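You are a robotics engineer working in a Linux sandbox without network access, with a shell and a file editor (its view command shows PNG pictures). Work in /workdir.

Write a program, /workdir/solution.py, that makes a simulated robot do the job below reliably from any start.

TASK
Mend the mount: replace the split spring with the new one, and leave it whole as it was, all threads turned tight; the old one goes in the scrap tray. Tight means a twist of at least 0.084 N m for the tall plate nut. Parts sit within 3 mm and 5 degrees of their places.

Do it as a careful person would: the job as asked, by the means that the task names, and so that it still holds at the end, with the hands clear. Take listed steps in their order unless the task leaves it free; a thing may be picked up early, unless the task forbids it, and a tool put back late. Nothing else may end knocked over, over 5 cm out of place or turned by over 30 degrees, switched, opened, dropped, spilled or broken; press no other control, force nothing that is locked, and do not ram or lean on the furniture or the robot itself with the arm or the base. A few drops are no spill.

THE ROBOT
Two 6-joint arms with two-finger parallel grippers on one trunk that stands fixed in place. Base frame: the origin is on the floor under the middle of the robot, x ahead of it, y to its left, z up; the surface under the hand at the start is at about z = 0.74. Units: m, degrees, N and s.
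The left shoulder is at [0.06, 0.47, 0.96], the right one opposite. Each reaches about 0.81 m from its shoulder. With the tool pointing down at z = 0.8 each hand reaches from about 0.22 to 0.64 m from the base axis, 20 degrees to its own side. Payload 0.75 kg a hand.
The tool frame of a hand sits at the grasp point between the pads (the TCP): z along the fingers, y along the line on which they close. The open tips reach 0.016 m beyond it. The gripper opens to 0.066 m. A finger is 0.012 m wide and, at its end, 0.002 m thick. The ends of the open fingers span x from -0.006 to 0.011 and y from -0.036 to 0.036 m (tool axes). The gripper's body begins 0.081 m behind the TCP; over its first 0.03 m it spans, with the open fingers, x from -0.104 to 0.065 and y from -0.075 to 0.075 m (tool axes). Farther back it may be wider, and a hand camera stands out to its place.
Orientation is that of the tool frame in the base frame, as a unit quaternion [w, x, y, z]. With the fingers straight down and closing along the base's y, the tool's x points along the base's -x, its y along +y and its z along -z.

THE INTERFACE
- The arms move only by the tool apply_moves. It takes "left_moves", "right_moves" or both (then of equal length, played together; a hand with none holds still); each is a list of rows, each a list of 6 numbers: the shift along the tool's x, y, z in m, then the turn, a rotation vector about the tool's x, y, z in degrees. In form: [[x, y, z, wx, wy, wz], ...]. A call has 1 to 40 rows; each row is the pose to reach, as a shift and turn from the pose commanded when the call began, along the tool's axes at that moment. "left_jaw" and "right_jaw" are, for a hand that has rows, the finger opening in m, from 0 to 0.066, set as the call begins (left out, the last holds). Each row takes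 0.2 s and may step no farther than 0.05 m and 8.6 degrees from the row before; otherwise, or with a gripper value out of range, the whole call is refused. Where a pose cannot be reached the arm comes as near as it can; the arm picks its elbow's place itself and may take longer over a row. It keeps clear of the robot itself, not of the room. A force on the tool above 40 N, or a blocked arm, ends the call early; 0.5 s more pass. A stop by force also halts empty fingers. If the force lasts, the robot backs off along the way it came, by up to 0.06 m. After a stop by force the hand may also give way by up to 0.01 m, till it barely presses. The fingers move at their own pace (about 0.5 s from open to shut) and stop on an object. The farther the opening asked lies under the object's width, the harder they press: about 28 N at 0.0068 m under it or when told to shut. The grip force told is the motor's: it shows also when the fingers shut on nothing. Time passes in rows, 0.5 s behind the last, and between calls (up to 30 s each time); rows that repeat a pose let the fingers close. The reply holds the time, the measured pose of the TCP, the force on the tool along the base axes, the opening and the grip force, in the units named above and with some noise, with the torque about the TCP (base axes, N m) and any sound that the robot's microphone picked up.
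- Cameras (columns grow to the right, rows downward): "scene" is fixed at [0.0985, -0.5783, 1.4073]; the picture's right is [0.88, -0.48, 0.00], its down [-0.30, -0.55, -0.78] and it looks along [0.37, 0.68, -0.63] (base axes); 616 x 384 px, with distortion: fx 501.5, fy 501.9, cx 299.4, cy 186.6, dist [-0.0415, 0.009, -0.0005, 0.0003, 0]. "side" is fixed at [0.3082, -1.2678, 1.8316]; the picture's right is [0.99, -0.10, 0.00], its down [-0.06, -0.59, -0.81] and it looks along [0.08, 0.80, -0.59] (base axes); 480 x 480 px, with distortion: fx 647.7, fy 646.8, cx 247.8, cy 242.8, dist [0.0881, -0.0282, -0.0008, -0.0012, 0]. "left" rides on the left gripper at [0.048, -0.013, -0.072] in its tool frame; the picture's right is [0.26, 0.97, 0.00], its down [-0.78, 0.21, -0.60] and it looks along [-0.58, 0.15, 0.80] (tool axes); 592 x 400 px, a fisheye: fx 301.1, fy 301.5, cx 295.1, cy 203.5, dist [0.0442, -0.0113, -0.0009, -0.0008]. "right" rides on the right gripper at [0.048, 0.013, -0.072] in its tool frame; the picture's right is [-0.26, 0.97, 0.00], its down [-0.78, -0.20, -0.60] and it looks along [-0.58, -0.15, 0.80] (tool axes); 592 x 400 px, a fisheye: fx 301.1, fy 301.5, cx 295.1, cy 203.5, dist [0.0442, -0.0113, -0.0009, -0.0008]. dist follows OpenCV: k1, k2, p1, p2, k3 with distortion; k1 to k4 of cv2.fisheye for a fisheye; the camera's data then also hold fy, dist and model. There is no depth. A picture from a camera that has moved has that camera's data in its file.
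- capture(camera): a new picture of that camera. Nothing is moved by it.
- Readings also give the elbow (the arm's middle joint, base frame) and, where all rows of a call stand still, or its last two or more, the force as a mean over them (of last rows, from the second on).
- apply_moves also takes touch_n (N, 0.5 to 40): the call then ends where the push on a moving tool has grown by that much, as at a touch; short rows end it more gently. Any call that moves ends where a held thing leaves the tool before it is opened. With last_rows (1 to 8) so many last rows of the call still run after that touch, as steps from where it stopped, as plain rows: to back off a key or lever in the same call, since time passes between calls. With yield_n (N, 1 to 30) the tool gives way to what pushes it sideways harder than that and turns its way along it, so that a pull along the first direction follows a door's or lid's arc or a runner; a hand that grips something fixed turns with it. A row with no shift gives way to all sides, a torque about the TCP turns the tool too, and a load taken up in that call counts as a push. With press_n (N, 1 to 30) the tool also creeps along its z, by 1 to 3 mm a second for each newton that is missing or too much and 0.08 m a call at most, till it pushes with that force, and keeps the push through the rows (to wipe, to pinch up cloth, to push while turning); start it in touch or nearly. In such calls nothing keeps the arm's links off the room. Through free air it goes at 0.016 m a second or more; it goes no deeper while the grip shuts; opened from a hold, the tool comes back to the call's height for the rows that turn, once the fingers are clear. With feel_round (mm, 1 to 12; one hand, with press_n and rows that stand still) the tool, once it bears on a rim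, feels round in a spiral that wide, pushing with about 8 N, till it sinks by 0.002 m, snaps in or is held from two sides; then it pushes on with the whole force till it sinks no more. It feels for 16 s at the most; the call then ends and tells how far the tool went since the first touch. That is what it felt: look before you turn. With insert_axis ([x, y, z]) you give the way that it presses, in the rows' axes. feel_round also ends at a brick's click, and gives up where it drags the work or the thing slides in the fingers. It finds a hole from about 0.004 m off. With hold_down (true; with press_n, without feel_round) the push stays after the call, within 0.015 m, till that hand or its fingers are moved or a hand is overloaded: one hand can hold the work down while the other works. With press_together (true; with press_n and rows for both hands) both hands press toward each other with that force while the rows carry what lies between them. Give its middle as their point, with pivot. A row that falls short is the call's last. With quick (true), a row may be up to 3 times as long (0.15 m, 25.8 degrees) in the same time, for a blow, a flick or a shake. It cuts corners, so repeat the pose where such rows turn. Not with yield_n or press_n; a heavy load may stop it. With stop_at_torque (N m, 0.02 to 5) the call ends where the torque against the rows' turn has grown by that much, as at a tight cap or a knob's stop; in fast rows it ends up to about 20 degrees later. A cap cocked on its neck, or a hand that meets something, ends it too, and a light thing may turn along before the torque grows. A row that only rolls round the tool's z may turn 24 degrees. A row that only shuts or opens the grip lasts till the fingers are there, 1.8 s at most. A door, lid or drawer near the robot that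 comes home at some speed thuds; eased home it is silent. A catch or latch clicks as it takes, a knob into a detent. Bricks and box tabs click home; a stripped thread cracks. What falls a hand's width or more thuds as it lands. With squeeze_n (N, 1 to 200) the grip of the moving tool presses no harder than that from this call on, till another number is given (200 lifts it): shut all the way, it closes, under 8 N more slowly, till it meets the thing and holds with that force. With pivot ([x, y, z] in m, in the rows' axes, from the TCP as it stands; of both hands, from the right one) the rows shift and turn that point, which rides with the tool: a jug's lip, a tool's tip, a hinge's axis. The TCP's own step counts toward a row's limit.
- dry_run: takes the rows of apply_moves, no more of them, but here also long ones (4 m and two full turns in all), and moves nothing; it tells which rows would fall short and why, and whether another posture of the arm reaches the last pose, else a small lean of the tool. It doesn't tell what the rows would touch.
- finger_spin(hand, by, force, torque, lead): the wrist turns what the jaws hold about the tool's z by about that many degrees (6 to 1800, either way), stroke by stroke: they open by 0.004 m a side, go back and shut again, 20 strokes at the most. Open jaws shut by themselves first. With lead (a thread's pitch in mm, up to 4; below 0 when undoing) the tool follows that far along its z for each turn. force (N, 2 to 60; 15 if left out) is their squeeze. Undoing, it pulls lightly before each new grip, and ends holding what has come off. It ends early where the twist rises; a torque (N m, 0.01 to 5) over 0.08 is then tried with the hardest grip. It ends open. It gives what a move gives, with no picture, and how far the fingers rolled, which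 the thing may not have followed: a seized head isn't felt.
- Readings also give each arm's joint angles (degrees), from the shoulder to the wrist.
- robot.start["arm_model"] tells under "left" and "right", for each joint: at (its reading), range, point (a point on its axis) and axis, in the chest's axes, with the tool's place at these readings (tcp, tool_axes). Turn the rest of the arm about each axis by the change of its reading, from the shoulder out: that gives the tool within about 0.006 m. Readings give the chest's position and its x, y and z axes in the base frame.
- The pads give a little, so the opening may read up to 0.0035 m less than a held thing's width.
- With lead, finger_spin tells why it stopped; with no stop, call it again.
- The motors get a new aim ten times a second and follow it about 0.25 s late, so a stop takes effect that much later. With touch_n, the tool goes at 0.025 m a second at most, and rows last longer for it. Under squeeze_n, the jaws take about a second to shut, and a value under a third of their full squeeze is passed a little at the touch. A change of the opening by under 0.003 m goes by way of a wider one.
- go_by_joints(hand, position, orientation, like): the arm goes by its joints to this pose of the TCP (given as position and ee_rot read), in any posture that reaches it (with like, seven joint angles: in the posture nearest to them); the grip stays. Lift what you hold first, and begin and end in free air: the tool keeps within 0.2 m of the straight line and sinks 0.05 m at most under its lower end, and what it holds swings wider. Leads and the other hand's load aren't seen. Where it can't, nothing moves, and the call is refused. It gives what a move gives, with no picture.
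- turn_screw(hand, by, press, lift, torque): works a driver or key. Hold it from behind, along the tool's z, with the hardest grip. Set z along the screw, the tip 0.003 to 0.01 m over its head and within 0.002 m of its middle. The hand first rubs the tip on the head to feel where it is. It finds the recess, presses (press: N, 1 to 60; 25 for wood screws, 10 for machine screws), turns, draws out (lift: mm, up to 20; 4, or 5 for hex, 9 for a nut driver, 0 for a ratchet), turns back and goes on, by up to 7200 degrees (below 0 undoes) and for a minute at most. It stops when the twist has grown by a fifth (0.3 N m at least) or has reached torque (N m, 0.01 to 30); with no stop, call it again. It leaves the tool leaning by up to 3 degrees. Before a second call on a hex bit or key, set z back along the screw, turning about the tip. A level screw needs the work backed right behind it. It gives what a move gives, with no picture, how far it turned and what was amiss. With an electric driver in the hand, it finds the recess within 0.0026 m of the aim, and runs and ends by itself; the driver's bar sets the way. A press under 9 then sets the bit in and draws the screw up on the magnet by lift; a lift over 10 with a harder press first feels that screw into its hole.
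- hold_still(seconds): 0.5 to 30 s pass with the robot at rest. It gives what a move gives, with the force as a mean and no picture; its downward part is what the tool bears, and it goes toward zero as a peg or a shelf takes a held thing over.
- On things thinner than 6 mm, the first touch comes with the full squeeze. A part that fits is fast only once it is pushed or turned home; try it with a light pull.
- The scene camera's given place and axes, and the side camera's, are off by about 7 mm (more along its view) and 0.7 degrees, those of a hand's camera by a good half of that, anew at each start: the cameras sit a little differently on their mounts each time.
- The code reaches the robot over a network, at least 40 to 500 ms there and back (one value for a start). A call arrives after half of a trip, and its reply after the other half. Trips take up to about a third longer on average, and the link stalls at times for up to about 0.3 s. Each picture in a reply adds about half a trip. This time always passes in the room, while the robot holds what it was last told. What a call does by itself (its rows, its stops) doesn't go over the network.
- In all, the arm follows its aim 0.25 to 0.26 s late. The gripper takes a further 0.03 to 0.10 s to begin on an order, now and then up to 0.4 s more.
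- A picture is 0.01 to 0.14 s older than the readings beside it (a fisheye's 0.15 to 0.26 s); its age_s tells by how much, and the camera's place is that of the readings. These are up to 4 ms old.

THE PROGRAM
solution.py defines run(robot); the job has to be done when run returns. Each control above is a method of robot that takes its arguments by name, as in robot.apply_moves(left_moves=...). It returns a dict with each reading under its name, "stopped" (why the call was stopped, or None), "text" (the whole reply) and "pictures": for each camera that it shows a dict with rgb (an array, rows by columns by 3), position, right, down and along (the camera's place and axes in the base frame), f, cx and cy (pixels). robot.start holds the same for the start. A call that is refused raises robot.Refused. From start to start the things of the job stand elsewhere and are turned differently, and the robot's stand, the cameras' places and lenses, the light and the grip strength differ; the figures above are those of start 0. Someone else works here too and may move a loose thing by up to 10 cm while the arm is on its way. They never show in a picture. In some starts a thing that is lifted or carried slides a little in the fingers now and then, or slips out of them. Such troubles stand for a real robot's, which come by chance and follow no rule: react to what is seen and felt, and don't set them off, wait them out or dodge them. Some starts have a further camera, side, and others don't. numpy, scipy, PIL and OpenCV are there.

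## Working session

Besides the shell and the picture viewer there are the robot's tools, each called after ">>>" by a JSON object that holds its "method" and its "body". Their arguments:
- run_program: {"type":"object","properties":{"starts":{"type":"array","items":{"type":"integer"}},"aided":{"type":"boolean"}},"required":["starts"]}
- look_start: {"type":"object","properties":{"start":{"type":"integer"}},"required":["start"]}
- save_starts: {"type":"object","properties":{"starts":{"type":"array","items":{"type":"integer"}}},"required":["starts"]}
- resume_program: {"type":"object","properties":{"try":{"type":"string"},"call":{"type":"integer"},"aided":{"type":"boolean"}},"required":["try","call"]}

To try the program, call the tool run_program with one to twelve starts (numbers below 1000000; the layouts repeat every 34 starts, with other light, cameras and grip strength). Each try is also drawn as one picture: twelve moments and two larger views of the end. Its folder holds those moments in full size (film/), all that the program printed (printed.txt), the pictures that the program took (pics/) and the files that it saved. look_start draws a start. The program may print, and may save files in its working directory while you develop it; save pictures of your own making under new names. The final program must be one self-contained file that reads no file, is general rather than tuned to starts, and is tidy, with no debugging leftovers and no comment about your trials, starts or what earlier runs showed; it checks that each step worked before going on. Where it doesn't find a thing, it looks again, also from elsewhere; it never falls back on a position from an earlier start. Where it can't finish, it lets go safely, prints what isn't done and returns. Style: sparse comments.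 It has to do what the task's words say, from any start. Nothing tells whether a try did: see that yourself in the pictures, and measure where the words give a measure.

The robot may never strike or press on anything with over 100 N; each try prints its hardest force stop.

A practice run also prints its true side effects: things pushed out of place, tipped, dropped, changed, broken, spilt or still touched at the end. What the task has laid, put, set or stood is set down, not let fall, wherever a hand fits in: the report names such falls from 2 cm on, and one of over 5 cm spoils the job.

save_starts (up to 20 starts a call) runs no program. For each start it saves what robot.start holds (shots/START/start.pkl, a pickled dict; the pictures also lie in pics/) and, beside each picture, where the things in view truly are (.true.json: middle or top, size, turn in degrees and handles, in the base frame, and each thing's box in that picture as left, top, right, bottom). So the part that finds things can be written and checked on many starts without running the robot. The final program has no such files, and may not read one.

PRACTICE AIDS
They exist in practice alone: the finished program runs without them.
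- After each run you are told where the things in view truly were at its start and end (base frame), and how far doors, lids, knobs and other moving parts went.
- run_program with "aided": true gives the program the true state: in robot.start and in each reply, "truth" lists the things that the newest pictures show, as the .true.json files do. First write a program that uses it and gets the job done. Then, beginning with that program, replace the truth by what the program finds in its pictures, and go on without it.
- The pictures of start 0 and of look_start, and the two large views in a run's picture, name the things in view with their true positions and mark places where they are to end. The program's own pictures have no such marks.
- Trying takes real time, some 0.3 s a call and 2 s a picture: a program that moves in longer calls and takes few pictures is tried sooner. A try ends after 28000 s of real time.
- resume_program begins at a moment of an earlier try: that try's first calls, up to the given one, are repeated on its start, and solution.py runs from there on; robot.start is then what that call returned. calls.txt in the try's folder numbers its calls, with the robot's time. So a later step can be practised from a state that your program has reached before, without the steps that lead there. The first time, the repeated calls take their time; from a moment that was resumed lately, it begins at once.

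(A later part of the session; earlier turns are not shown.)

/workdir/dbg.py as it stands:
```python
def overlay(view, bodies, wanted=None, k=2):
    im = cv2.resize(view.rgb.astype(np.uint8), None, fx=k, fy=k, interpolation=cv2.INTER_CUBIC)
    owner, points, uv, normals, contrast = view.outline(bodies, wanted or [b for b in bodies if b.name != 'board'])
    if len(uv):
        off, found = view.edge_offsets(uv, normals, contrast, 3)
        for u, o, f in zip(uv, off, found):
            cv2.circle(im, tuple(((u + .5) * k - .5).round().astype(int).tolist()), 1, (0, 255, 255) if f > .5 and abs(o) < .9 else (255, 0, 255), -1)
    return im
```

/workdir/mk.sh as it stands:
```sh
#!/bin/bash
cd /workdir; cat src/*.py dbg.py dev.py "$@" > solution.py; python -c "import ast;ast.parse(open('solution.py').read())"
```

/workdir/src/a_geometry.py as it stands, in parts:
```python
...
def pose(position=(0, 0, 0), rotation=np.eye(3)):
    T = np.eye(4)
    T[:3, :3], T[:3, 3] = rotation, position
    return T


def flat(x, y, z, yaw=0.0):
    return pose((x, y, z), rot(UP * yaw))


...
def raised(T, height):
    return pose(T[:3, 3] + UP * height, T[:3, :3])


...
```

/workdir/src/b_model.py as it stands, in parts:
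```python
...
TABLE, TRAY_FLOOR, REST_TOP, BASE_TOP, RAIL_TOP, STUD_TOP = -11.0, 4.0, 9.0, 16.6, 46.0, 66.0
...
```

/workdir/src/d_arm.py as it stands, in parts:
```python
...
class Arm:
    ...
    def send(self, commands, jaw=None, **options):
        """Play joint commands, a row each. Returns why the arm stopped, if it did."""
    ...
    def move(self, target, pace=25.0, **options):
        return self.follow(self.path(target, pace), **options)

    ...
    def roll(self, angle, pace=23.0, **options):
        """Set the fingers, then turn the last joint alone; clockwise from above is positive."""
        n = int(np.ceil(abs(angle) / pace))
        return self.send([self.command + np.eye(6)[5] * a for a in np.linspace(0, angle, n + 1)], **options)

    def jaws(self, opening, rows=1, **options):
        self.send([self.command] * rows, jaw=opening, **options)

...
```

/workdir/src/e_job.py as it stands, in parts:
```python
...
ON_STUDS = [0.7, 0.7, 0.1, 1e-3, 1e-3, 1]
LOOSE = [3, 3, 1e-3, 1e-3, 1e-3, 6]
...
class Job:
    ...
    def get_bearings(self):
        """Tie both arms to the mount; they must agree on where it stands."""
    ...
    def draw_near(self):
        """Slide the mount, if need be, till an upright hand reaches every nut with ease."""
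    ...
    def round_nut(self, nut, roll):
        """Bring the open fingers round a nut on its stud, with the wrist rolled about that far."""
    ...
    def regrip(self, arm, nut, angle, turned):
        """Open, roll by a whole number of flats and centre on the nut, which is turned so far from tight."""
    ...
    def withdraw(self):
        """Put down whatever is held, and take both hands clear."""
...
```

View /workdir/runs/023_start148/film.png

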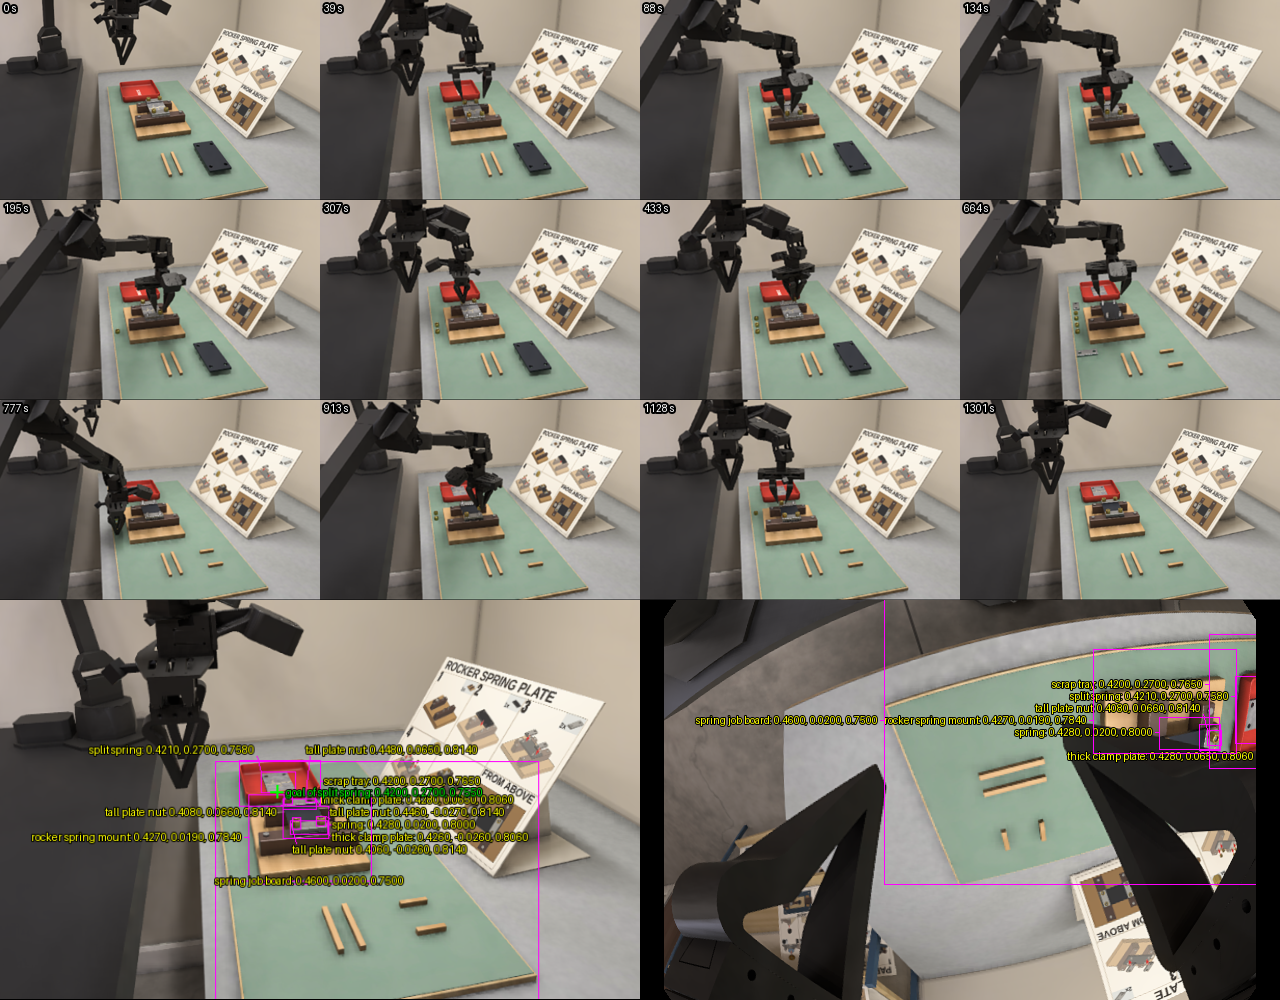

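```bash
cd /workdir; ls runs/023_start148 runs/023_start148/film; ls runs/023_start148/pics | wc -l; tail -n 25 runs/023_start148/calls.txt | cut -c1-260; cat runs/023_*/printed.txt
```

```text
runs/023_start148:
calls.txt
film
film.png
pics
printed.txt
solution.py

runs/023_start148/film:
00_0s.png
01_39s.png
02_88s.png
03_134s.png
04_195s.png
05_307s.png
06_433s.png
07_664s.png
08_777s.png
09_913s.png
10_1128s.png
11_1301s.png
310
759 1260.4 s apply_moves
760 1261.5 s apply_moves
761 1261.7 s capture
762 1263.2 s apply_moves
763 1264.1 s apply_moves
764 1265.6 s apply_moves
765 1266.6 s apply_moves
766 1270.1 s apply_moves
767 1275.3 s apply_moves
768 1275.5 s capture
769 1277.1 s apply_moves
770 1277.2 s capture
771 1279.0 s apply_moves
772 1280.7 s apply_moves
773 1282.2 s apply_moves
774 1284.0 s apply_moves
775 1287.8 s apply_moves
776 1289.7 s apply_moves
777 1290.8 s apply_moves
778 1291.9 s apply_moves
779 1293.0 s apply_moves
780 1294.6 s apply_moves
781 1294.8 s capture
782 1296.5 s apply_moves
783 1300.8 s apply_moves
the new spring slipped out of the fingers
the plate slipped out of the fingers
the new spring slipped out of the fingers
```

>>> {"method": "run_program", "body": {"starts": [34002,68005,102010,136013,170016,204017,238018,272021,306022,340027,374028,408031]}}

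```text
start 34002: the program ran to its end; ended at 1159 s after 724 calls; force stops 0; side effects: none; picture: runs/024_start34002/film.png
truly, at the start (base frame, m): spring middle [0.49, -0.17, 0.763], turned -90.0 degrees; thick clamp plate middle [0.395, 0.116, 0.806], turned -90.0 degrees; thick clamp plate middle [0.395, 0.024, 0.806], turned -90.0 degrees; tall plate nut middle [0.375, 0.116, 0.814], turned -90.0 degrees; tall plate nut middle [0.415, 0.116, 0.814], turned -90.0 degrees; tall plate nut middle [0.375, 0.024, 0.814], turned -90.0 degrees; tall plate nut middle [0.415, 0.024, 0.814], turned -90.0 degrees; split spring middle [0.395, 0.07, 0.8], turned -90.0 degrees; scrap top [0.37, 0.32, 0.755], turned -90.0 degrees; rocker spring mount middle [0.395, 0.07, 0.784], turned -90.0 degrees; spring job board middle [0.41, 0.07, 0.75], turned -90.0 degrees; scrap tray middle [0.37, 0.32, 0.765], turned -90.0 degrees
truly, at the end (base frame, m): spring middle [0.389, 0.074, 0.8], turned -89.0 degrees; thick clamp plate middle [0.389, 0.12, 0.806], turned -89.0 degrees; thick clamp plate middle [0.39, 0.029, 0.806], turned -90.0 degrees; tall plate nut middle [0.369, 0.12, 0.814], turned 71.0 degrees; tall plate nut middle [0.409, 0.12, 0.814], turned 71.0 degrees; tall plate nut middle [0.369, 0.028, 0.814], turned 63.0 degrees; tall plate nut middle [0.409, 0.028, 0.814], turned 65.0 degrees; split spring middle [0.373, 0.322, 0.758], turned -90.0 degrees; scrap top [0.37, 0.32, 0.755], turned -90.0 degrees; scrap tray middle [0.37, 0.32, 0.765], turned -90.0 degrees; rocker spring mount middle [0.389, 0.074, 0.784], turned -90.0 degrees; spring job board middle [0.41, 0.07, 0.75], turned -90.0 degrees

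start 68005: the program ran to its end; ended at 1385 s after 859 calls; force stops 0; side effects: none; picture: runs/024_start68005/film.png
truly, at the start (base frame, m): spring middle [0.54, -0.22, 0.763], turned -90.0 degrees; thick clamp plate middle [0.445, 0.066, 0.806], turned -90.0 degrees; thick clamp plate middle [0.445, -0.026, 0.806], turned -90.0 degrees; tall plate nut middle [0.425, 0.066, 0.814], turned -90.0 degrees; tall plate nut middle [0.465, 0.066, 0.814], turned -90.0 degrees; tall plate nut middle [0.425, -0.026, 0.814], turned -90.0 degrees; tall plate nut middle [0.465, -0.026, 0.814], turned -90.0 degrees; split spring middle [0.445, 0.02, 0.8], turned -90.0 degrees; scrap top [0.42, 0.27, 0.755], turned -90.0 degrees; scrap tray middle [0.42, 0.27, 0.765], turned -90.0 degrees; rocker spring mount middle [0.445, 0.02, 0.784], turned -90.0 degrees; spring job board middle [0.46, 0.02, 0.75], turned -90.0 degrees; spring leaflet middle [0.778, 0.061, 0.873], turned -98.0 degrees
truly, at the end (base frame, m): spring middle [0.439, 0.019, 0.8], turned -91.0 degrees; thick clamp plate middle [0.439, 0.064, 0.806], turned -91.0 degrees; thick clamp plate middle [0.437, -0.027, 0.806], turned -91.0 degrees; tall plate nut middle [0.419, 0.065, 0.814], turned 141.0 degrees; tall plate nut middle [0.459, 0.064, 0.814], turned 66.0 degrees; tall plate nut middle [0.417, -0.027, 0.814], turned 48.0 degrees; tall plate nut middle [0.457, -0.028, 0.814], turned 43.0 degrees; split spring middle [0.42, 0.268, 0.758], turned -90.0 degrees; scrap top [0.42, 0.27, 0.755], turned -90.0 degrees; scrap tray middle [0.42, 0.27, 0.765], turned -90.0 degrees; rocker spring mount middle [0.438, 0.018, 0.784], turned -91.0 degrees; spring job board middle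 [0.46, 0.02, 0.75], turned -90.0 degrees

start 102010: the program ran to its end; ended at 1503 s after 800 calls; force stops 0; side effects: none; picture: runs/024_start102010/film.png
truly, at the start (base frame, m): spring middle [0.54, -0.22, 0.763], turned -90.0 degrees; thick clamp plate middle [0.445, 0.066, 0.806], turned -90.0 degrees; thick clamp plate middle [0.445, -0.026, 0.806], turned -90.0 degrees; tall plate nut middle [0.425, 0.066, 0.814], turned -90.0 degrees; tall plate nut middle [0.465, 0.066, 0.814], turned -90.0 degrees; tall plate nut middle [0.425, -0.026, 0.814], turned -90.0 degrees; tall plate nut middle [0.465, -0.026, 0.814], turned -90.0 degrees; split spring middle [0.445, 0.02, 0.8], turned -90.0 degrees; scrap top [0.42, 0.27, 0.755], turned -90.0 degrees; scrap tray middle [0.42, 0.27, 0.765], turned -90.0 degrees; rocker spring mount middle [0.445, 0.02, 0.784], turned -90.0 degrees; spring job board middle [0.46, 0.02, 0.75], turned -90.0 degrees; spring leaflet middle [0.786, 0.107, 0.873], turned -102.0 degrees
truly, at the end (base frame, m): spring middle [0.433, 0.024, 0.8], turned -90.0 degrees; thick clamp plate middle [0.433, 0.07, 0.806], turned -90.0 degrees; thick clamp plate middle [0.433, -0.022, 0.806], turned -90.0 degrees; tall plate nut middle [0.413, 0.069, 0.814], turned 126.0 degrees; tall plate nut middle [0.453, 0.07, 0.814], turned -53.0 degrees; tall plate nut middle [0.413, -0.023, 0.814], turned 47.0 degrees; tall plate nut middle [0.453, -0.022, 0.814], turned 44.0 degrees; split spring middle [0.421, 0.27, 0.758], turned -90.0 degrees; scrap top [0.42, 0.27, 0.755], turned -90.0 degrees; scrap tray middle [0.42, 0.27, 0.765], turned -90.0 degrees; rocker spring mount middle [0.433, 0.023, 0.784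], turned -90.0 degrees; spring job board middle [0.46, 0.02, 0.75], turned -90.0 degrees

start 136013: the program ran to its end; ended at 1275 s after 737 calls; force stops 0; side effects: none; picture: runs/024_start136013/film.png
truly, at the start (base frame, m): spring middle [0.54, -0.17, 0.763], turned -90.0 degrees; thick clamp plate middle [0.445, 0.116, 0.806], turned -90.0 degrees; thick clamp plate middle [0.445, 0.024, 0.806], turned -90.0 degrees; tall plate nut middle [0.425, 0.116, 0.814], turned -90.0 degrees; tall plate nut middle [0.465, 0.116, 0.814], turned -90.0 degrees; tall plate nut middle [0.425, 0.024, 0.814], turned -90.0 degrees; tall plate nut middle [0.465, 0.024, 0.814], turned -90.0 degrees; split spring middle [0.445, 0.07, 0.8], turned -90.0 degrees; scrap top [0.42, 0.32, 0.755], turned -90.0 degrees; scrap tray middle [0.42, 0.32, 0.765], turned -90.0 degrees; rocker spring mount middle [0.445, 0.07, 0.784], turned -90.0 degrees; spring job board middle [0.46, 0.07, 0.75], turned -90.0 degrees; spring leaflet middle [0.781, 0.177, 0.873], turned -89.0 degrees
truly, at the end (base frame, m): spring middle [0.437, 0.077, 0.8], turned -89.0 degrees; thick clamp plate middle [0.437, 0.121, 0.806], turned -89.0 degrees; thick clamp plate middle [0.438, 0.03, 0.806], turned -89.0 degrees; tall plate nut middle [0.416, 0.122, 0.814], turned 81.0 degrees; tall plate nut middle [0.456, 0.122, 0.814], turned -43.0 degrees; tall plate nut middle [0.418, 0.03, 0.814], turned 74.0 degrees; tall plate nut middle [0.458, 0.031, 0.814], turned 75.0 degrees; split spring middle [0.422, 0.32, 0.758], turned -90.0 degrees; scrap top [0.42, 0.32, 0.755], turned -90.0 degrees; scrap tray middle [0.42, 0.32, 0.765], turned -90.0 degrees; rocker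 spring mount middle [0.437, 0.076, 0.784], turned -89.0 degrees; spring job board middle [0.46, 0.07, 0.75], turned -90.0 degrees

start 170016: the program ran to its end; ended at 1212 s after 741 calls; force stops 0; side effects: none; picture: runs/024_start170016/film.png
truly, at the start (base frame, m): spring middle [0.54, -0.22, 0.763], turned -90.0 degrees; thick clamp plate middle [0.445, 0.066, 0.806], turned -90.0 degrees; thick clamp plate middle [0.445, -0.026, 0.806], turned -90.0 degrees; tall plate nut middle [0.425, 0.066, 0.814], turned -90.0 degrees; tall plate nut middle [0.465, 0.066, 0.814], turned -90.0 degrees; tall plate nut middle [0.425, -0.026, 0.814], turned -90.0 degrees; tall plate nut middle [0.465, -0.026, 0.814], turned -90.0 degrees; split spring middle [0.445, 0.02, 0.8], turned -90.0 degrees; scrap top [0.42, 0.27, 0.755], turned -90.0 degrees; rocker spring mount middle [0.445, 0.02, 0.784], turned -90.0 degrees; scrap tray middle [0.42, 0.27, 0.765], turned -90.0 degrees; spring job board middle [0.46, 0.02, 0.75], turned -90.0 degrees
truly, at the end (base frame, m): spring middle [0.441, 0.019, 0.8], turned -91.0 degrees; thick clamp plate middle [0.442, 0.064, 0.806], turned -91.0 degrees; thick clamp plate middle [0.44, -0.027, 0.806], turned -91.0 degrees; tall plate nut middle [0.421, 0.065, 0.814], turned 64.0 degrees; tall plate nut middle [0.461, 0.064, 0.814], turned 6.0 degrees; tall plate nut middle [0.419, -0.027, 0.814], turned 47.0 degrees; tall plate nut middle [0.459, -0.028, 0.814], turned 43.0 degrees; split spring middle [0.421, 0.27, 0.758], turned -89.0 degrees; scrap top [0.42, 0.27, 0.755], turned -90.0 degrees; scrap tray middle [0.42, 0.27, 0.765], turned -90.0 degrees; rocker spring mount middle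 [0.44, 0.019, 0.784], turned -91.0 degrees; spring job board middle [0.46, 0.02, 0.75], turned -90.0 degrees

start 204017: the program ran to its end; ended at 1422 s after 751 calls; force stops 0; side effects: none; picture: runs/024_start204017/film.png
truly, at the start (base frame, m): spring middle [0.54, -0.22, 0.763], turned -90.0 degrees; thick clamp plate middle [0.445, 0.066, 0.806], turned -90.0 degrees; thick clamp plate middle [0.445, -0.026, 0.806], turned -90.0 degrees; tall plate nut middle [0.425, 0.066, 0.814], turned -90.0 degrees; tall plate nut middle [0.465, 0.066, 0.814], turned -90.0 degrees; tall plate nut middle [0.425, -0.026, 0.814], turned -90.0 degrees; tall plate nut middle [0.465, -0.026, 0.814], turned -90.0 degrees; split spring middle [0.445, 0.02, 0.8], turned -90.0 degrees; scrap top [0.42, 0.27, 0.755], turned -90.0 degrees; scrap tray middle [0.42, 0.27, 0.765], turned -90.0 degrees; rocker spring mount middle [0.445, 0.02, 0.784], turned -90.0 degrees; spring job board middle [0.46, 0.02, 0.75], turned -90.0 degrees
truly, at the end (base frame, m): spring middle [0.443, 0.019, 0.8], turned -91.0 degrees; thick clamp plate middle [0.444, 0.065, 0.806], turned -91.0 degrees; thick clamp plate middle [0.441, -0.028, 0.806], turned -91.0 degrees; tall plate nut middle [0.423, 0.064, 0.814], turned 65.0 degrees; tall plate nut middle [0.463, 0.064, 0.814], turned 71.0 degrees; tall plate nut middle [0.422, -0.028, 0.814], turned 51.0 degrees; tall plate nut middle [0.462, -0.028, 0.814], turned 48.0 degrees; split spring middle [0.422, 0.269, 0.758], turned -90.0 degrees; scrap top [0.42, 0.27, 0.755], turned -90.0 degrees; scrap tray middle [0.42, 0.27, 0.765], turned -90.0 degrees; rocker spring mount middle [0.442, 0.018, 0.784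], turned -91.0 degrees; spring job board middle [0.46, 0.02, 0.75], turned -90.0 degrees

start 238018: the program ran to its end; ended at 1115 s after 698 calls; force stops 0; side effects: none; picture: runs/024_start238018/film.png
truly, at the start (base frame, m): spring middle [0.49, -0.22, 0.763], turned -90.0 degrees; thick clamp plate middle [0.395, 0.066, 0.806], turned -90.0 degrees; thick clamp plate middle [0.395, -0.026, 0.806], turned -90.0 degrees; tall plate nut middle [0.375, 0.066, 0.814], turned -90.0 degrees; tall plate nut middle [0.415, 0.066, 0.814], turned -90.0 degrees; tall plate nut middle [0.375, -0.026, 0.814], turned -90.0 degrees; tall plate nut middle [0.415, -0.026, 0.814], turned -90.0 degrees; split spring middle [0.395, 0.02, 0.8], turned -90.0 degrees; scrap top [0.37, 0.27, 0.755], turned -90.0 degrees; rocker spring mount middle [0.395, 0.02, 0.784], turned -90.0 degrees; spring job board middle [0.41, 0.02, 0.75], turned -90.0 degrees; scrap tray middle [0.37, 0.27, 0.765], turned -90.0 degrees; spring leaflet middle [0.721, 0.029, 0.873], turned -84.0 degrees
truly, at the end (base frame, m): spring middle [0.392, 0.015, 0.8], turned -92.0 degrees; thick clamp plate middle [0.394, 0.061, 0.806], turned -90.0 degrees; thick clamp plate middle [0.391, -0.031, 0.806], turned -92.0 degrees; tall plate nut middle [0.373, 0.061, 0.814], turned 68.0 degrees; tall plate nut middle [0.413, 0.06, 0.814], turned 71.0 degrees; tall plate nut middle [0.37, -0.031, 0.814], turned 50.0 degrees; tall plate nut middle [0.41, -0.032, 0.814], turned 57.0 degrees; split spring middle [0.371, 0.269, 0.758], turned -90.0 degrees; scrap top [0.37, 0.27, 0.755], turned -90.0 degrees; scrap tray middle [0.37, 0.27, 0.765], turned -90.0 degrees; rocker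 spring mount middle [0.392, 0.015, 0.784], turned -92.0 degrees; spring job board middle [0.41, 0.02, 0.75], turned -90.0 degrees

start 272021: the program ran to its end; ended at 1314 s after 807 calls; force stops 0; side effects: none; picture: runs/024_start272021/film.png
truly, at the start (base frame, m): spring middle [0.54, -0.22, 0.763], turned -90.0 degrees; thick clamp plate middle [0.445, 0.066, 0.806], turned -90.0 degrees; thick clamp plate middle [0.445, -0.026, 0.806], turned -90.0 degrees; tall plate nut middle [0.425, 0.066, 0.814], turned -90.0 degrees; tall plate nut middle [0.465, 0.066, 0.814], turned -90.0 degrees; tall plate nut middle [0.425, -0.026, 0.814], turned -90.0 degrees; tall plate nut middle [0.465, -0.026, 0.814], turned -90.0 degrees; split spring middle [0.445, 0.02, 0.8], turned -90.0 degrees; scrap top [0.42, 0.27, 0.755], turned -90.0 degrees; rocker spring mount middle [0.445, 0.02, 0.784], turned -90.0 degrees; spring job board middle [0.46, 0.02, 0.75], turned -90.0 degrees; scrap tray middle [0.42, 0.27, 0.765], turned -90.0 degrees
truly, at the end (base frame, m): spring middle [0.43, 0.015, 0.8], turned -92.0 degrees; thick clamp plate middle [0.432, 0.061, 0.806], turned -93.0 degrees; thick clamp plate middle [0.428, -0.031, 0.806], turned -93.0 degrees; tall plate nut middle [0.411, 0.061, 0.814], turned 70.0 degrees; tall plate nut middle [0.451, 0.06, 0.814], turned 71.0 degrees; tall plate nut middle [0.407, -0.031, 0.814], turned 43.0 degrees; tall plate nut middle [0.447, -0.032, 0.814], turned 40.0 degrees; split spring middle [0.421, 0.268, 0.758], turned -90.0 degrees; scrap top [0.42, 0.27, 0.755], turned -90.0 degrees; scrap tray middle [0.42, 0.27, 0.765], turned -90.0 degrees; rocker spring mount middle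 [0.429, 0.015, 0.784], turned -92.0 degrees; spring job board middle [0.46, 0.02, 0.75], turned -90.0 degrees

start 306022: the program ran to its end; ended at 1462 s after 773 calls; force stops 0; side effects: none; picture: runs/024_start306022/film.png
truly, at the start (base frame, m): spring middle [0.54, -0.22, 0.763], turned -90.0 degrees; thick clamp plate middle [0.445, 0.066, 0.806], turned -90.0 degrees; thick clamp plate middle [0.445, -0.026, 0.806], turned -90.0 degrees; tall plate nut middle [0.425, 0.066, 0.814], turned -90.0 degrees; tall plate nut middle [0.465, 0.066, 0.814], turned -90.0 degrees; tall plate nut middle [0.425, -0.026, 0.814], turned -90.0 degrees; tall plate nut middle [0.465, -0.026, 0.814], turned -90.0 degrees; split spring middle [0.445, 0.02, 0.8], turned -90.0 degrees; scrap top [0.42, 0.27, 0.755], turned -90.0 degrees; scrap tray middle [0.42, 0.27, 0.765], turned -90.0 degrees; rocker spring mount middle [0.445, 0.02, 0.784], turned -90.0 degrees; spring job board middle [0.46, 0.02, 0.75], turned -90.0 degrees
truly, at the end (base frame, m): spring middle [0.436, 0.018, 0.8], turned -92.0 degrees; thick clamp plate middle [0.438, 0.063, 0.806], turned -91.0 degrees; thick clamp plate middle [0.434, -0.028, 0.806], turned -92.0 degrees; tall plate nut middle [0.417, 0.064, 0.814], turned 65.0 degrees; tall plate nut middle [0.457, 0.063, 0.814], turned 63.0 degrees; tall plate nut middle [0.415, -0.028, 0.814], turned 48.0 degrees; tall plate nut middle [0.455, -0.029, 0.814], turned 46.0 degrees; split spring middle [0.421, 0.27, 0.758], turned -90.0 degrees; scrap top [0.42, 0.27, 0.755], turned -90.0 degrees; scrap tray middle [0.42, 0.27, 0.765], turned -90.0 degrees; rocker spring mount middle [0.436, 0.018, 0.784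], turned -92.0 degrees; spring job board middle [0.46, 0.02, 0.75], turned -90.0 degrees

start 340027: the program ran to its end; ended at 1186 s after 681 calls; force stops 0; side effects: none; picture: runs/024_start340027/film.png
truly, at the start (base frame, m): spring middle [0.49, -0.17, 0.763], turned -90.0 degrees; thick clamp plate middle [0.395, 0.116, 0.806], turned -90.0 degrees; thick clamp plate middle [0.395, 0.024, 0.806], turned -90.0 degrees; tall plate nut middle [0.375, 0.116, 0.814], turned -90.0 degrees; tall plate nut middle [0.415, 0.116, 0.814], turned -90.0 degrees; tall plate nut middle [0.375, 0.024, 0.814], turned -90.0 degrees; tall plate nut middle [0.415, 0.024, 0.814], turned -90.0 degrees; split spring middle [0.395, 0.07, 0.8], turned -90.0 degrees; scrap top [0.37, 0.32, 0.755], turned -90.0 degrees; scrap tray middle [0.37, 0.32, 0.765], turned -90.0 degrees; rocker spring mount middle [0.395, 0.07, 0.784], turned -90.0 degrees; spring job board middle [0.41, 0.07, 0.75], turned -90.0 degrees; spring leaflet middle [0.712, 0.089, 0.873], turned -93.0 degrees
truly, at the end (base frame, m): spring middle [0.385, 0.079, 0.8], turned -90.0 degrees; thick clamp plate middle [0.386, 0.125, 0.806], turned -90.0 degrees; thick clamp plate middle [0.386, 0.033, 0.806], turned -90.0 degrees; tall plate nut middle [0.366, 0.125, 0.814], turned 68.0 degrees; tall plate nut middle [0.406, 0.125, 0.814], turned 71.0 degrees; tall plate nut middle [0.365, 0.033, 0.814], turned 62.0 degrees; tall plate nut middle [0.405, 0.033, 0.814], turned 65.0 degrees; split spring middle [0.369, 0.32, 0.758], turned -90.0 degrees; scrap top [0.37, 0.32, 0.755], turned -90.0 degrees; scrap tray middle [0.37, 0.32, 0.765], turned -90.0 degrees; rocker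 spring mount middle [0.385, 0.079, 0.784], turned -90.0 degrees; spring job board middle [0.41, 0.07, 0.75], turned -90.0 degrees

start 374028: the program ran to its end; ended at 1299 s after 743 calls; force stops 0; side effects: none; picture: runs/024_start374028/film.png
truly, at the start (base frame, m): spring middle [0.54, -0.22, 0.763], turned -90.0 degrees; thick clamp plate middle [0.445, 0.066, 0.806], turned -90.0 degrees; thick clamp plate middle [0.445, -0.026, 0.806], turned -90.0 degrees; tall plate nut middle [0.425, 0.066, 0.814], turned -90.0 degrees; tall plate nut middle [0.465, 0.066, 0.814], turned -90.0 degrees; tall plate nut middle [0.425, -0.026, 0.814], turned -90.0 degrees; tall plate nut middle [0.465, -0.026, 0.814], turned -90.0 degrees; split spring middle [0.445, 0.02, 0.8], turned -90.0 degrees; scrap top [0.42, 0.27, 0.755], turned -90.0 degrees; rocker spring mount middle [0.445, 0.02, 0.784], turned -90.0 degrees; spring job board middle [0.46, 0.02, 0.75], turned -90.0 degrees; scrap tray middle [0.42, 0.27, 0.765], turned -90.0 degrees; spring leaflet middle [0.758, -0.073, 0.873], turned -92.0 degrees
truly, at the end (base frame, m): spring middle [0.437, 0.019, 0.8], turned -90.0 degrees; thick clamp plate middle [0.436, 0.065, 0.806], turned -89.0 degrees; thick clamp plate middle [0.437, -0.026, 0.806], turned -90.0 degrees; tall plate nut middle [0.415, 0.065, 0.814], turned 73.0 degrees; tall plate nut middle [0.455, 0.065, 0.814], turned 73.0 degrees; tall plate nut middle [0.416, -0.027, 0.814], turned 45.0 degrees; tall plate nut middle [0.456, -0.027, 0.814], turned 40.0 degrees; split spring middle [0.422, 0.269, 0.758], turned -89.0 degrees; scrap top [0.42, 0.27, 0.755], turned -90.0 degrees; scrap tray middle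 [0.42, 0.27, 0.765], turned -90.0 degrees; rocker spring mount middle [0.436, 0.019, 0.784], turned -90.0 degrees; spring job board middle [0.46, 0.02, 0.75], turned -90.0 degrees

start 408031: the program ran to its end; ended at 1232 s after 789 calls; force stops 0; side effects: none; picture: runs/024_start408031/film.png
truly, at the start (base frame, m): spring middle [0.54, -0.17, 0.763], turned -90.0 degrees; thick clamp plate middle [0.445, 0.116, 0.806], turned -90.0 degrees; thick clamp plate middle [0.445, 0.024, 0.806], turned -90.0 degrees; tall plate nut middle [0.425, 0.116, 0.814], turned -90.0 degrees; tall plate nut middle [0.465, 0.116, 0.814], turned -90.0 degrees; tall plate nut middle [0.425, 0.024, 0.814], turned -90.0 degrees; tall plate nut middle [0.465, 0.024, 0.814], turned -90.0 degrees; split spring middle [0.445, 0.07, 0.8], turned -90.0 degrees; scrap top [0.42, 0.32, 0.755], turned -90.0 degrees; rocker spring mount middle [0.445, 0.07, 0.784], turned -90.0 degrees; scrap tray middle [0.42, 0.32, 0.765], turned -90.0 degrees; spring job board middle [0.46, 0.07, 0.75], turned -90.0 degrees
truly, at the end (base frame, m): spring middle [0.436, 0.078, 0.8], turned -91.0 degrees; thick clamp plate middle [0.437, 0.124, 0.806], turned -91.0 degrees; thick clamp plate middle [0.435, 0.03, 0.806], turned -91.0 degrees; tall plate nut middle [0.416, 0.124, 0.814], turned -38.0 degrees; tall plate nut middle [0.456, 0.123, 0.814], turned 72.0 degrees; tall plate nut middle [0.415, 0.032, 0.814], turned 61.0 degrees; tall plate nut middle [0.455, 0.031, 0.814], turned 4.0 degrees; split spring middle [0.421, 0.319, 0.758], turned -90.0 degrees; scrap top [0.42, 0.32, 0.755], turned -90.0 degrees; scrap tray middle [0.42, 0.32, 0.765], turned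 -90.0 degrees; rocker spring mount middle [0.435, 0.077, 0.784], turned -91.0 degrees; spring job board middle [0.46, 0.07, 0.75], turned -90.0 degrees
the plate slipped out of the fingers
```

>>> {"method": "save_starts", "body": {"starts": [161]}}

```text
shots/161: start.pkl, pics/000_scene.true.json, pics/000_right.true.json, pics/000_left.true.json, pics/000_side.true.json
```

```bash
cd /workdir && cp solution.py final_solution.py && tail -n 2 runs/023_start161/calls.txt && cat exp1.py
```

```text
802 1448.7 s apply_moves
803 1451.8 s apply_moves
def experiment(robot):
    final_run(robot)
```

```bash
cd /workdir && python - <<'E'
import pickle, numpy as np
s=pickle.load(open('shots/161/start.pkl','rb'))
def plain(x):
    if isinstance(x,dict): return {k:plain(v) for k,v in x.items()}
    return np.asarray(x).tolist()
keep={k:plain(s[k]) for k in ('arm_model','left_position','left_ee_rot','right_position','right_ee_rot','left_joint angles','right_joint angles')}
open('exp5.py','w').write('S0 = %r\n'%keep+'''
def experiment(robot):
    for side in ('left', 'right'):
        robot.go_by_joints(hand=side, position=S0[side + '_position'], orientation=S0[side + '_ee_rot'], like=S0[side + '_joint angles'])
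        r = robot.apply_moves(**{side + '_moves': [[0] * 6] * 4, side + '_jaw': 0.066})
    pics = {side: robot.capture(camera=side)['pictures'][side] for side in ('left', 'right')}
    robot.start = {**r, 'pictures': pics, 'arm_model': S0['arm_model']}
    job = Job(robot)
    job.new.pose, job.old.pose = job.old.pose, job.tray.pose @ flat(0, 0, TRAY_FLOOR, 90)
    job.parts[job.new], job.parts[job.old] = ON_STUDS, LOOSE
    job.old, job.new = job.new, job.old
    job.get_bearings(); job.draw_near()
    for nut in job.nuts:
        arm = job.round_nut(nut, -100)
        job.regrip(arm, nut, 0, 0)
        arm.jaws(0, 4)
        q0, rows = arm.q[5], ['0:%.2f' % arm.twist]
        for _ in range(10):
            arm.roll(3); arm.send([arm.command] * 4)
            rows.append('%.0f:%.2f' % (arm.q[5] - q0, arm.twist))
            if arm.twist > 0.2 or arm.opening > 13.3: break
        print(nut.pose[:2, 3], 'wrist turn:twist', ' '.join(rows))
        job.regrip(arm, nut, 0, 0); arm.move(raised(arm.tool, 25), pace=8)
    job.withdraw()
''')
E
./mk.sh exp5.py && echo ok
```

```text
ok
```

>>> {"method": "resume_program", "body": {"try": "023_start161", "call": 803}}

```text
start 161: the program ran to its end; ended at 1575 s after 89 calls; force stops 0; side effects: none; picture: runs/026_start161/film.png
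truly, at the start (base frame, m): spring middle [0.54, -0.12, 0.763], turned -90.0 degrees; thick clamp plate middle [0.445, 0.166, 0.806], turned -90.0 degrees; thick clamp plate middle [0.445, 0.074, 0.806], turned -90.0 degrees; tall plate nut middle [0.425, 0.166, 0.814], turned -90.0 degrees; tall plate nut middle [0.465, 0.166, 0.814], turned -90.0 degrees; tall plate nut middle [0.425, 0.074, 0.814], turned -90.0 degrees; tall plate nut middle [0.465, 0.074, 0.814], turned -90.0 degrees; split spring middle [0.445, 0.12, 0.8], turned -90.0 degrees; scrap top [0.42, 0.37, 0.755], turned -90.0 degrees; rocker spring mount middle [0.445, 0.12, 0.784], turned -90.0 degrees; scrap tray middle [0.42, 0.37, 0.765], turned -90.0 degrees; spring job board middle [0.46, 0.12, 0.75], turned -90.0 degrees
truly, at the end (base frame, m): spring middle [0.439, 0.122, 0.8], turned -90.0 degrees; thick clamp plate middle [0.439, 0.169, 0.806], turned -90.0 degrees; thick clamp plate middle [0.439, 0.078, 0.806], turned -90.0 degrees; tall plate nut middle [0.419, 0.169, 0.814], turned 72.0 degrees; tall plate nut middle [0.459, 0.169, 0.814], turned 74.0 degrees; tall plate nut middle [0.419, 0.077, 0.814], turned 63.0 degrees; tall plate nut middle [0.459, 0.077, 0.814], turned -139.0 degrees; split spring middle [0.42, 0.372, 0.758], turned -90.0 degrees; scrap top [0.42, 0.37, 0.755], turned -90.0 degrees; scrap tray middle [0.42, 0.37, 0.765], turned -90.0 degrees; rocker spring mount middle [0.439, 0.123, 0.784], turned -90.0 degrees; spring job board middle [0.46, 0.12, 0.75], turned -90.0 degrees
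[-20. -46.] wrist turn:twist 0:-0.08 2:0.10 5:0.18 7:0.19 10:0.24
[ 20. -46.] wrist turn:twist 0:0.04 2:0.21
[-20.  46.] wrist turn:twist 0:-0.03 2:0.11 5:0.14 8:0.17 10:0.19 13:0.29
[20. 46.] wrist turn:twist 0:0.09 1:0.25
done 89 1574.5
```

```bash
cd /workdir && cp final_solution.py solution.py && md5sum solution.py runs/023_start140/solution.py runs/024_start34002/solution.py && python lint.py && grep -n "print(\|#" solution.py | cut -c1-150; grep . runs/023_*/printed.txt runs/024_*/printed.txt
```

```text
468fa54a02acf079011872b718c7f744  solution.py
468fa54a02acf079011872b718c7f744  runs/023_start140/solution.py
468fa54a02acf079011872b718c7f744  runs/024_start34002/solution.py
undefined set()
1647
24:# ---------------------------------------------------------------- geometry
87:# ---------------------------------------------------------------- what the things look like
159:    def footprint(self, margins=(0, 0)):
184:    # The sides of bright steel mirror what is around them, so only its top has an outline.
204:# A finger in the tool frame, with y counted outward from its pad: convex pieces and sharp edges.
222:# ---------------------------------------------------------------- seeing
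299:        points = body.footprint((margin, margin))
459:    NEUTRAL = 0.3      # what a hidden edge counts, or one that something else may have made
595:# ---------------------------------------------------------------- one arm
598:PLAY = np.array([0.33, 1.7, 0.5, 0.3, 0.3, 0.3])      # what a joint's command gains before it overcomes friction
602:STRETCH = 620.0                                        # shoulder to wrist: no target may lie farther
849:# ---------------------------------------------------------------- the job
851:# How far a part may lie from where it is expected, along and about its own axes.
859:REACH = 576.0                  # the stretch up to which an arm moves finely
860:CRUISE = 118.0                 # the height of the TCP on its way
861:SEAT = RAIL_TOP + 2 * SHEET    # where a tight nut stands
862:THREAD = 2160.0                # the turn from a tight nut to a free one
863:PART_WAY = 1500.0              # the turn assumed for a nut that is found high on its stud
865:TIGHT_LAG = 2.0                # the wrist trails its command by this much at about 0.25 N m
866:TIGHT_TWIST = 0.2              # N m as read: the 0.084 asked for, with room for friction and noise
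867:NEAR_VIEWS = ((50, 0, 160), (70, 50, 170), (70, -50, 170))      # how far back, round and up from a part
926:    # ---- looking
1012:            # A loose part tells the hand's height and lean, but not where on the board both are.
1049:        points = body.footprint((-2, -2))
1105:            level = self.ground(carry(place, body.footprint((-3, -3))), body).max()
1135:    # ---- moving
1141:        points = np.vstack([carry(arm.grip, arm.held.footprint((15, 15))), hand_points(arm.opening + 20)])
1170:        funnel = [body.footprint((margin + 6 + 0.2 * h, margin + 12 + 0.4 * h)) + UP * h for h in (1, 9, 15, 26)]
1320:        underside = carry(arm.tool @ arm.grip, arm.held.footprint())
1353:                    and self.ground(carry(place, body.footprint((2, 2))), body).min() > -1
1403:            # A push would press the mount down, so the hand first takes some of its weight.
1434:    # ---- nuts
1550:    # ---- onto the studs
1592:    # ---- the whole
1600:                print(trouble)
1633:                    print(f'While withdrawing: {trouble}.')
1645:        print(f'Stopped: {trouble}. Not done: {"; ".join(step[0] for step in steps)}.')
runs/023_start147/printed.txt:the new spring slipped out of the fingers
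runs/023_start151/printed.txt:the plate slipped out of the fingers
runs/023_start166/printed.txt:the new spring slipped out of the fingers
runs/024_start408031/printed.txt:the plate slipped out of the fingers
```

View /workdir/runs/024_start408031/film.png

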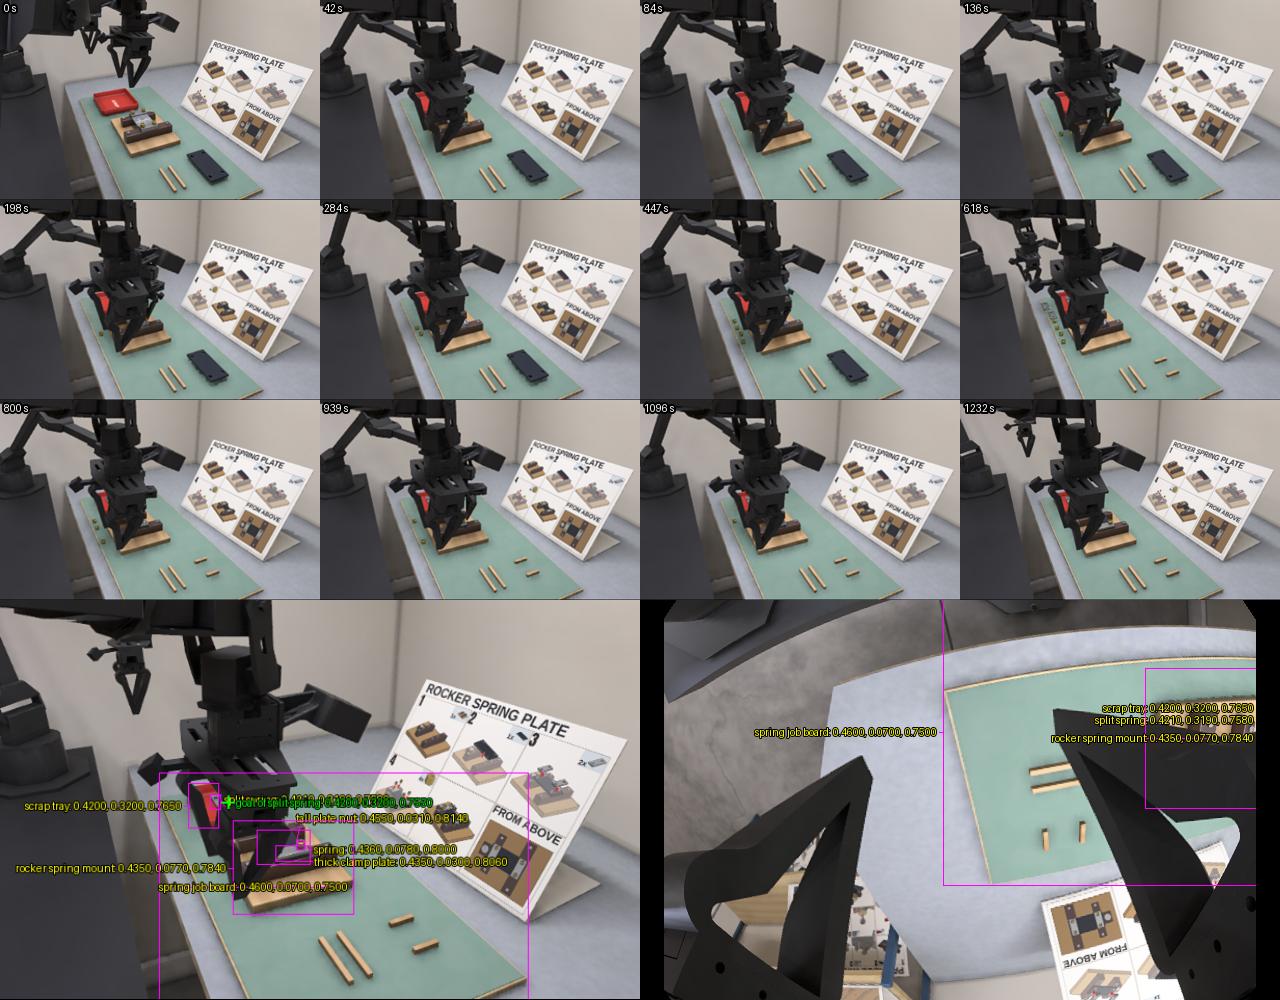

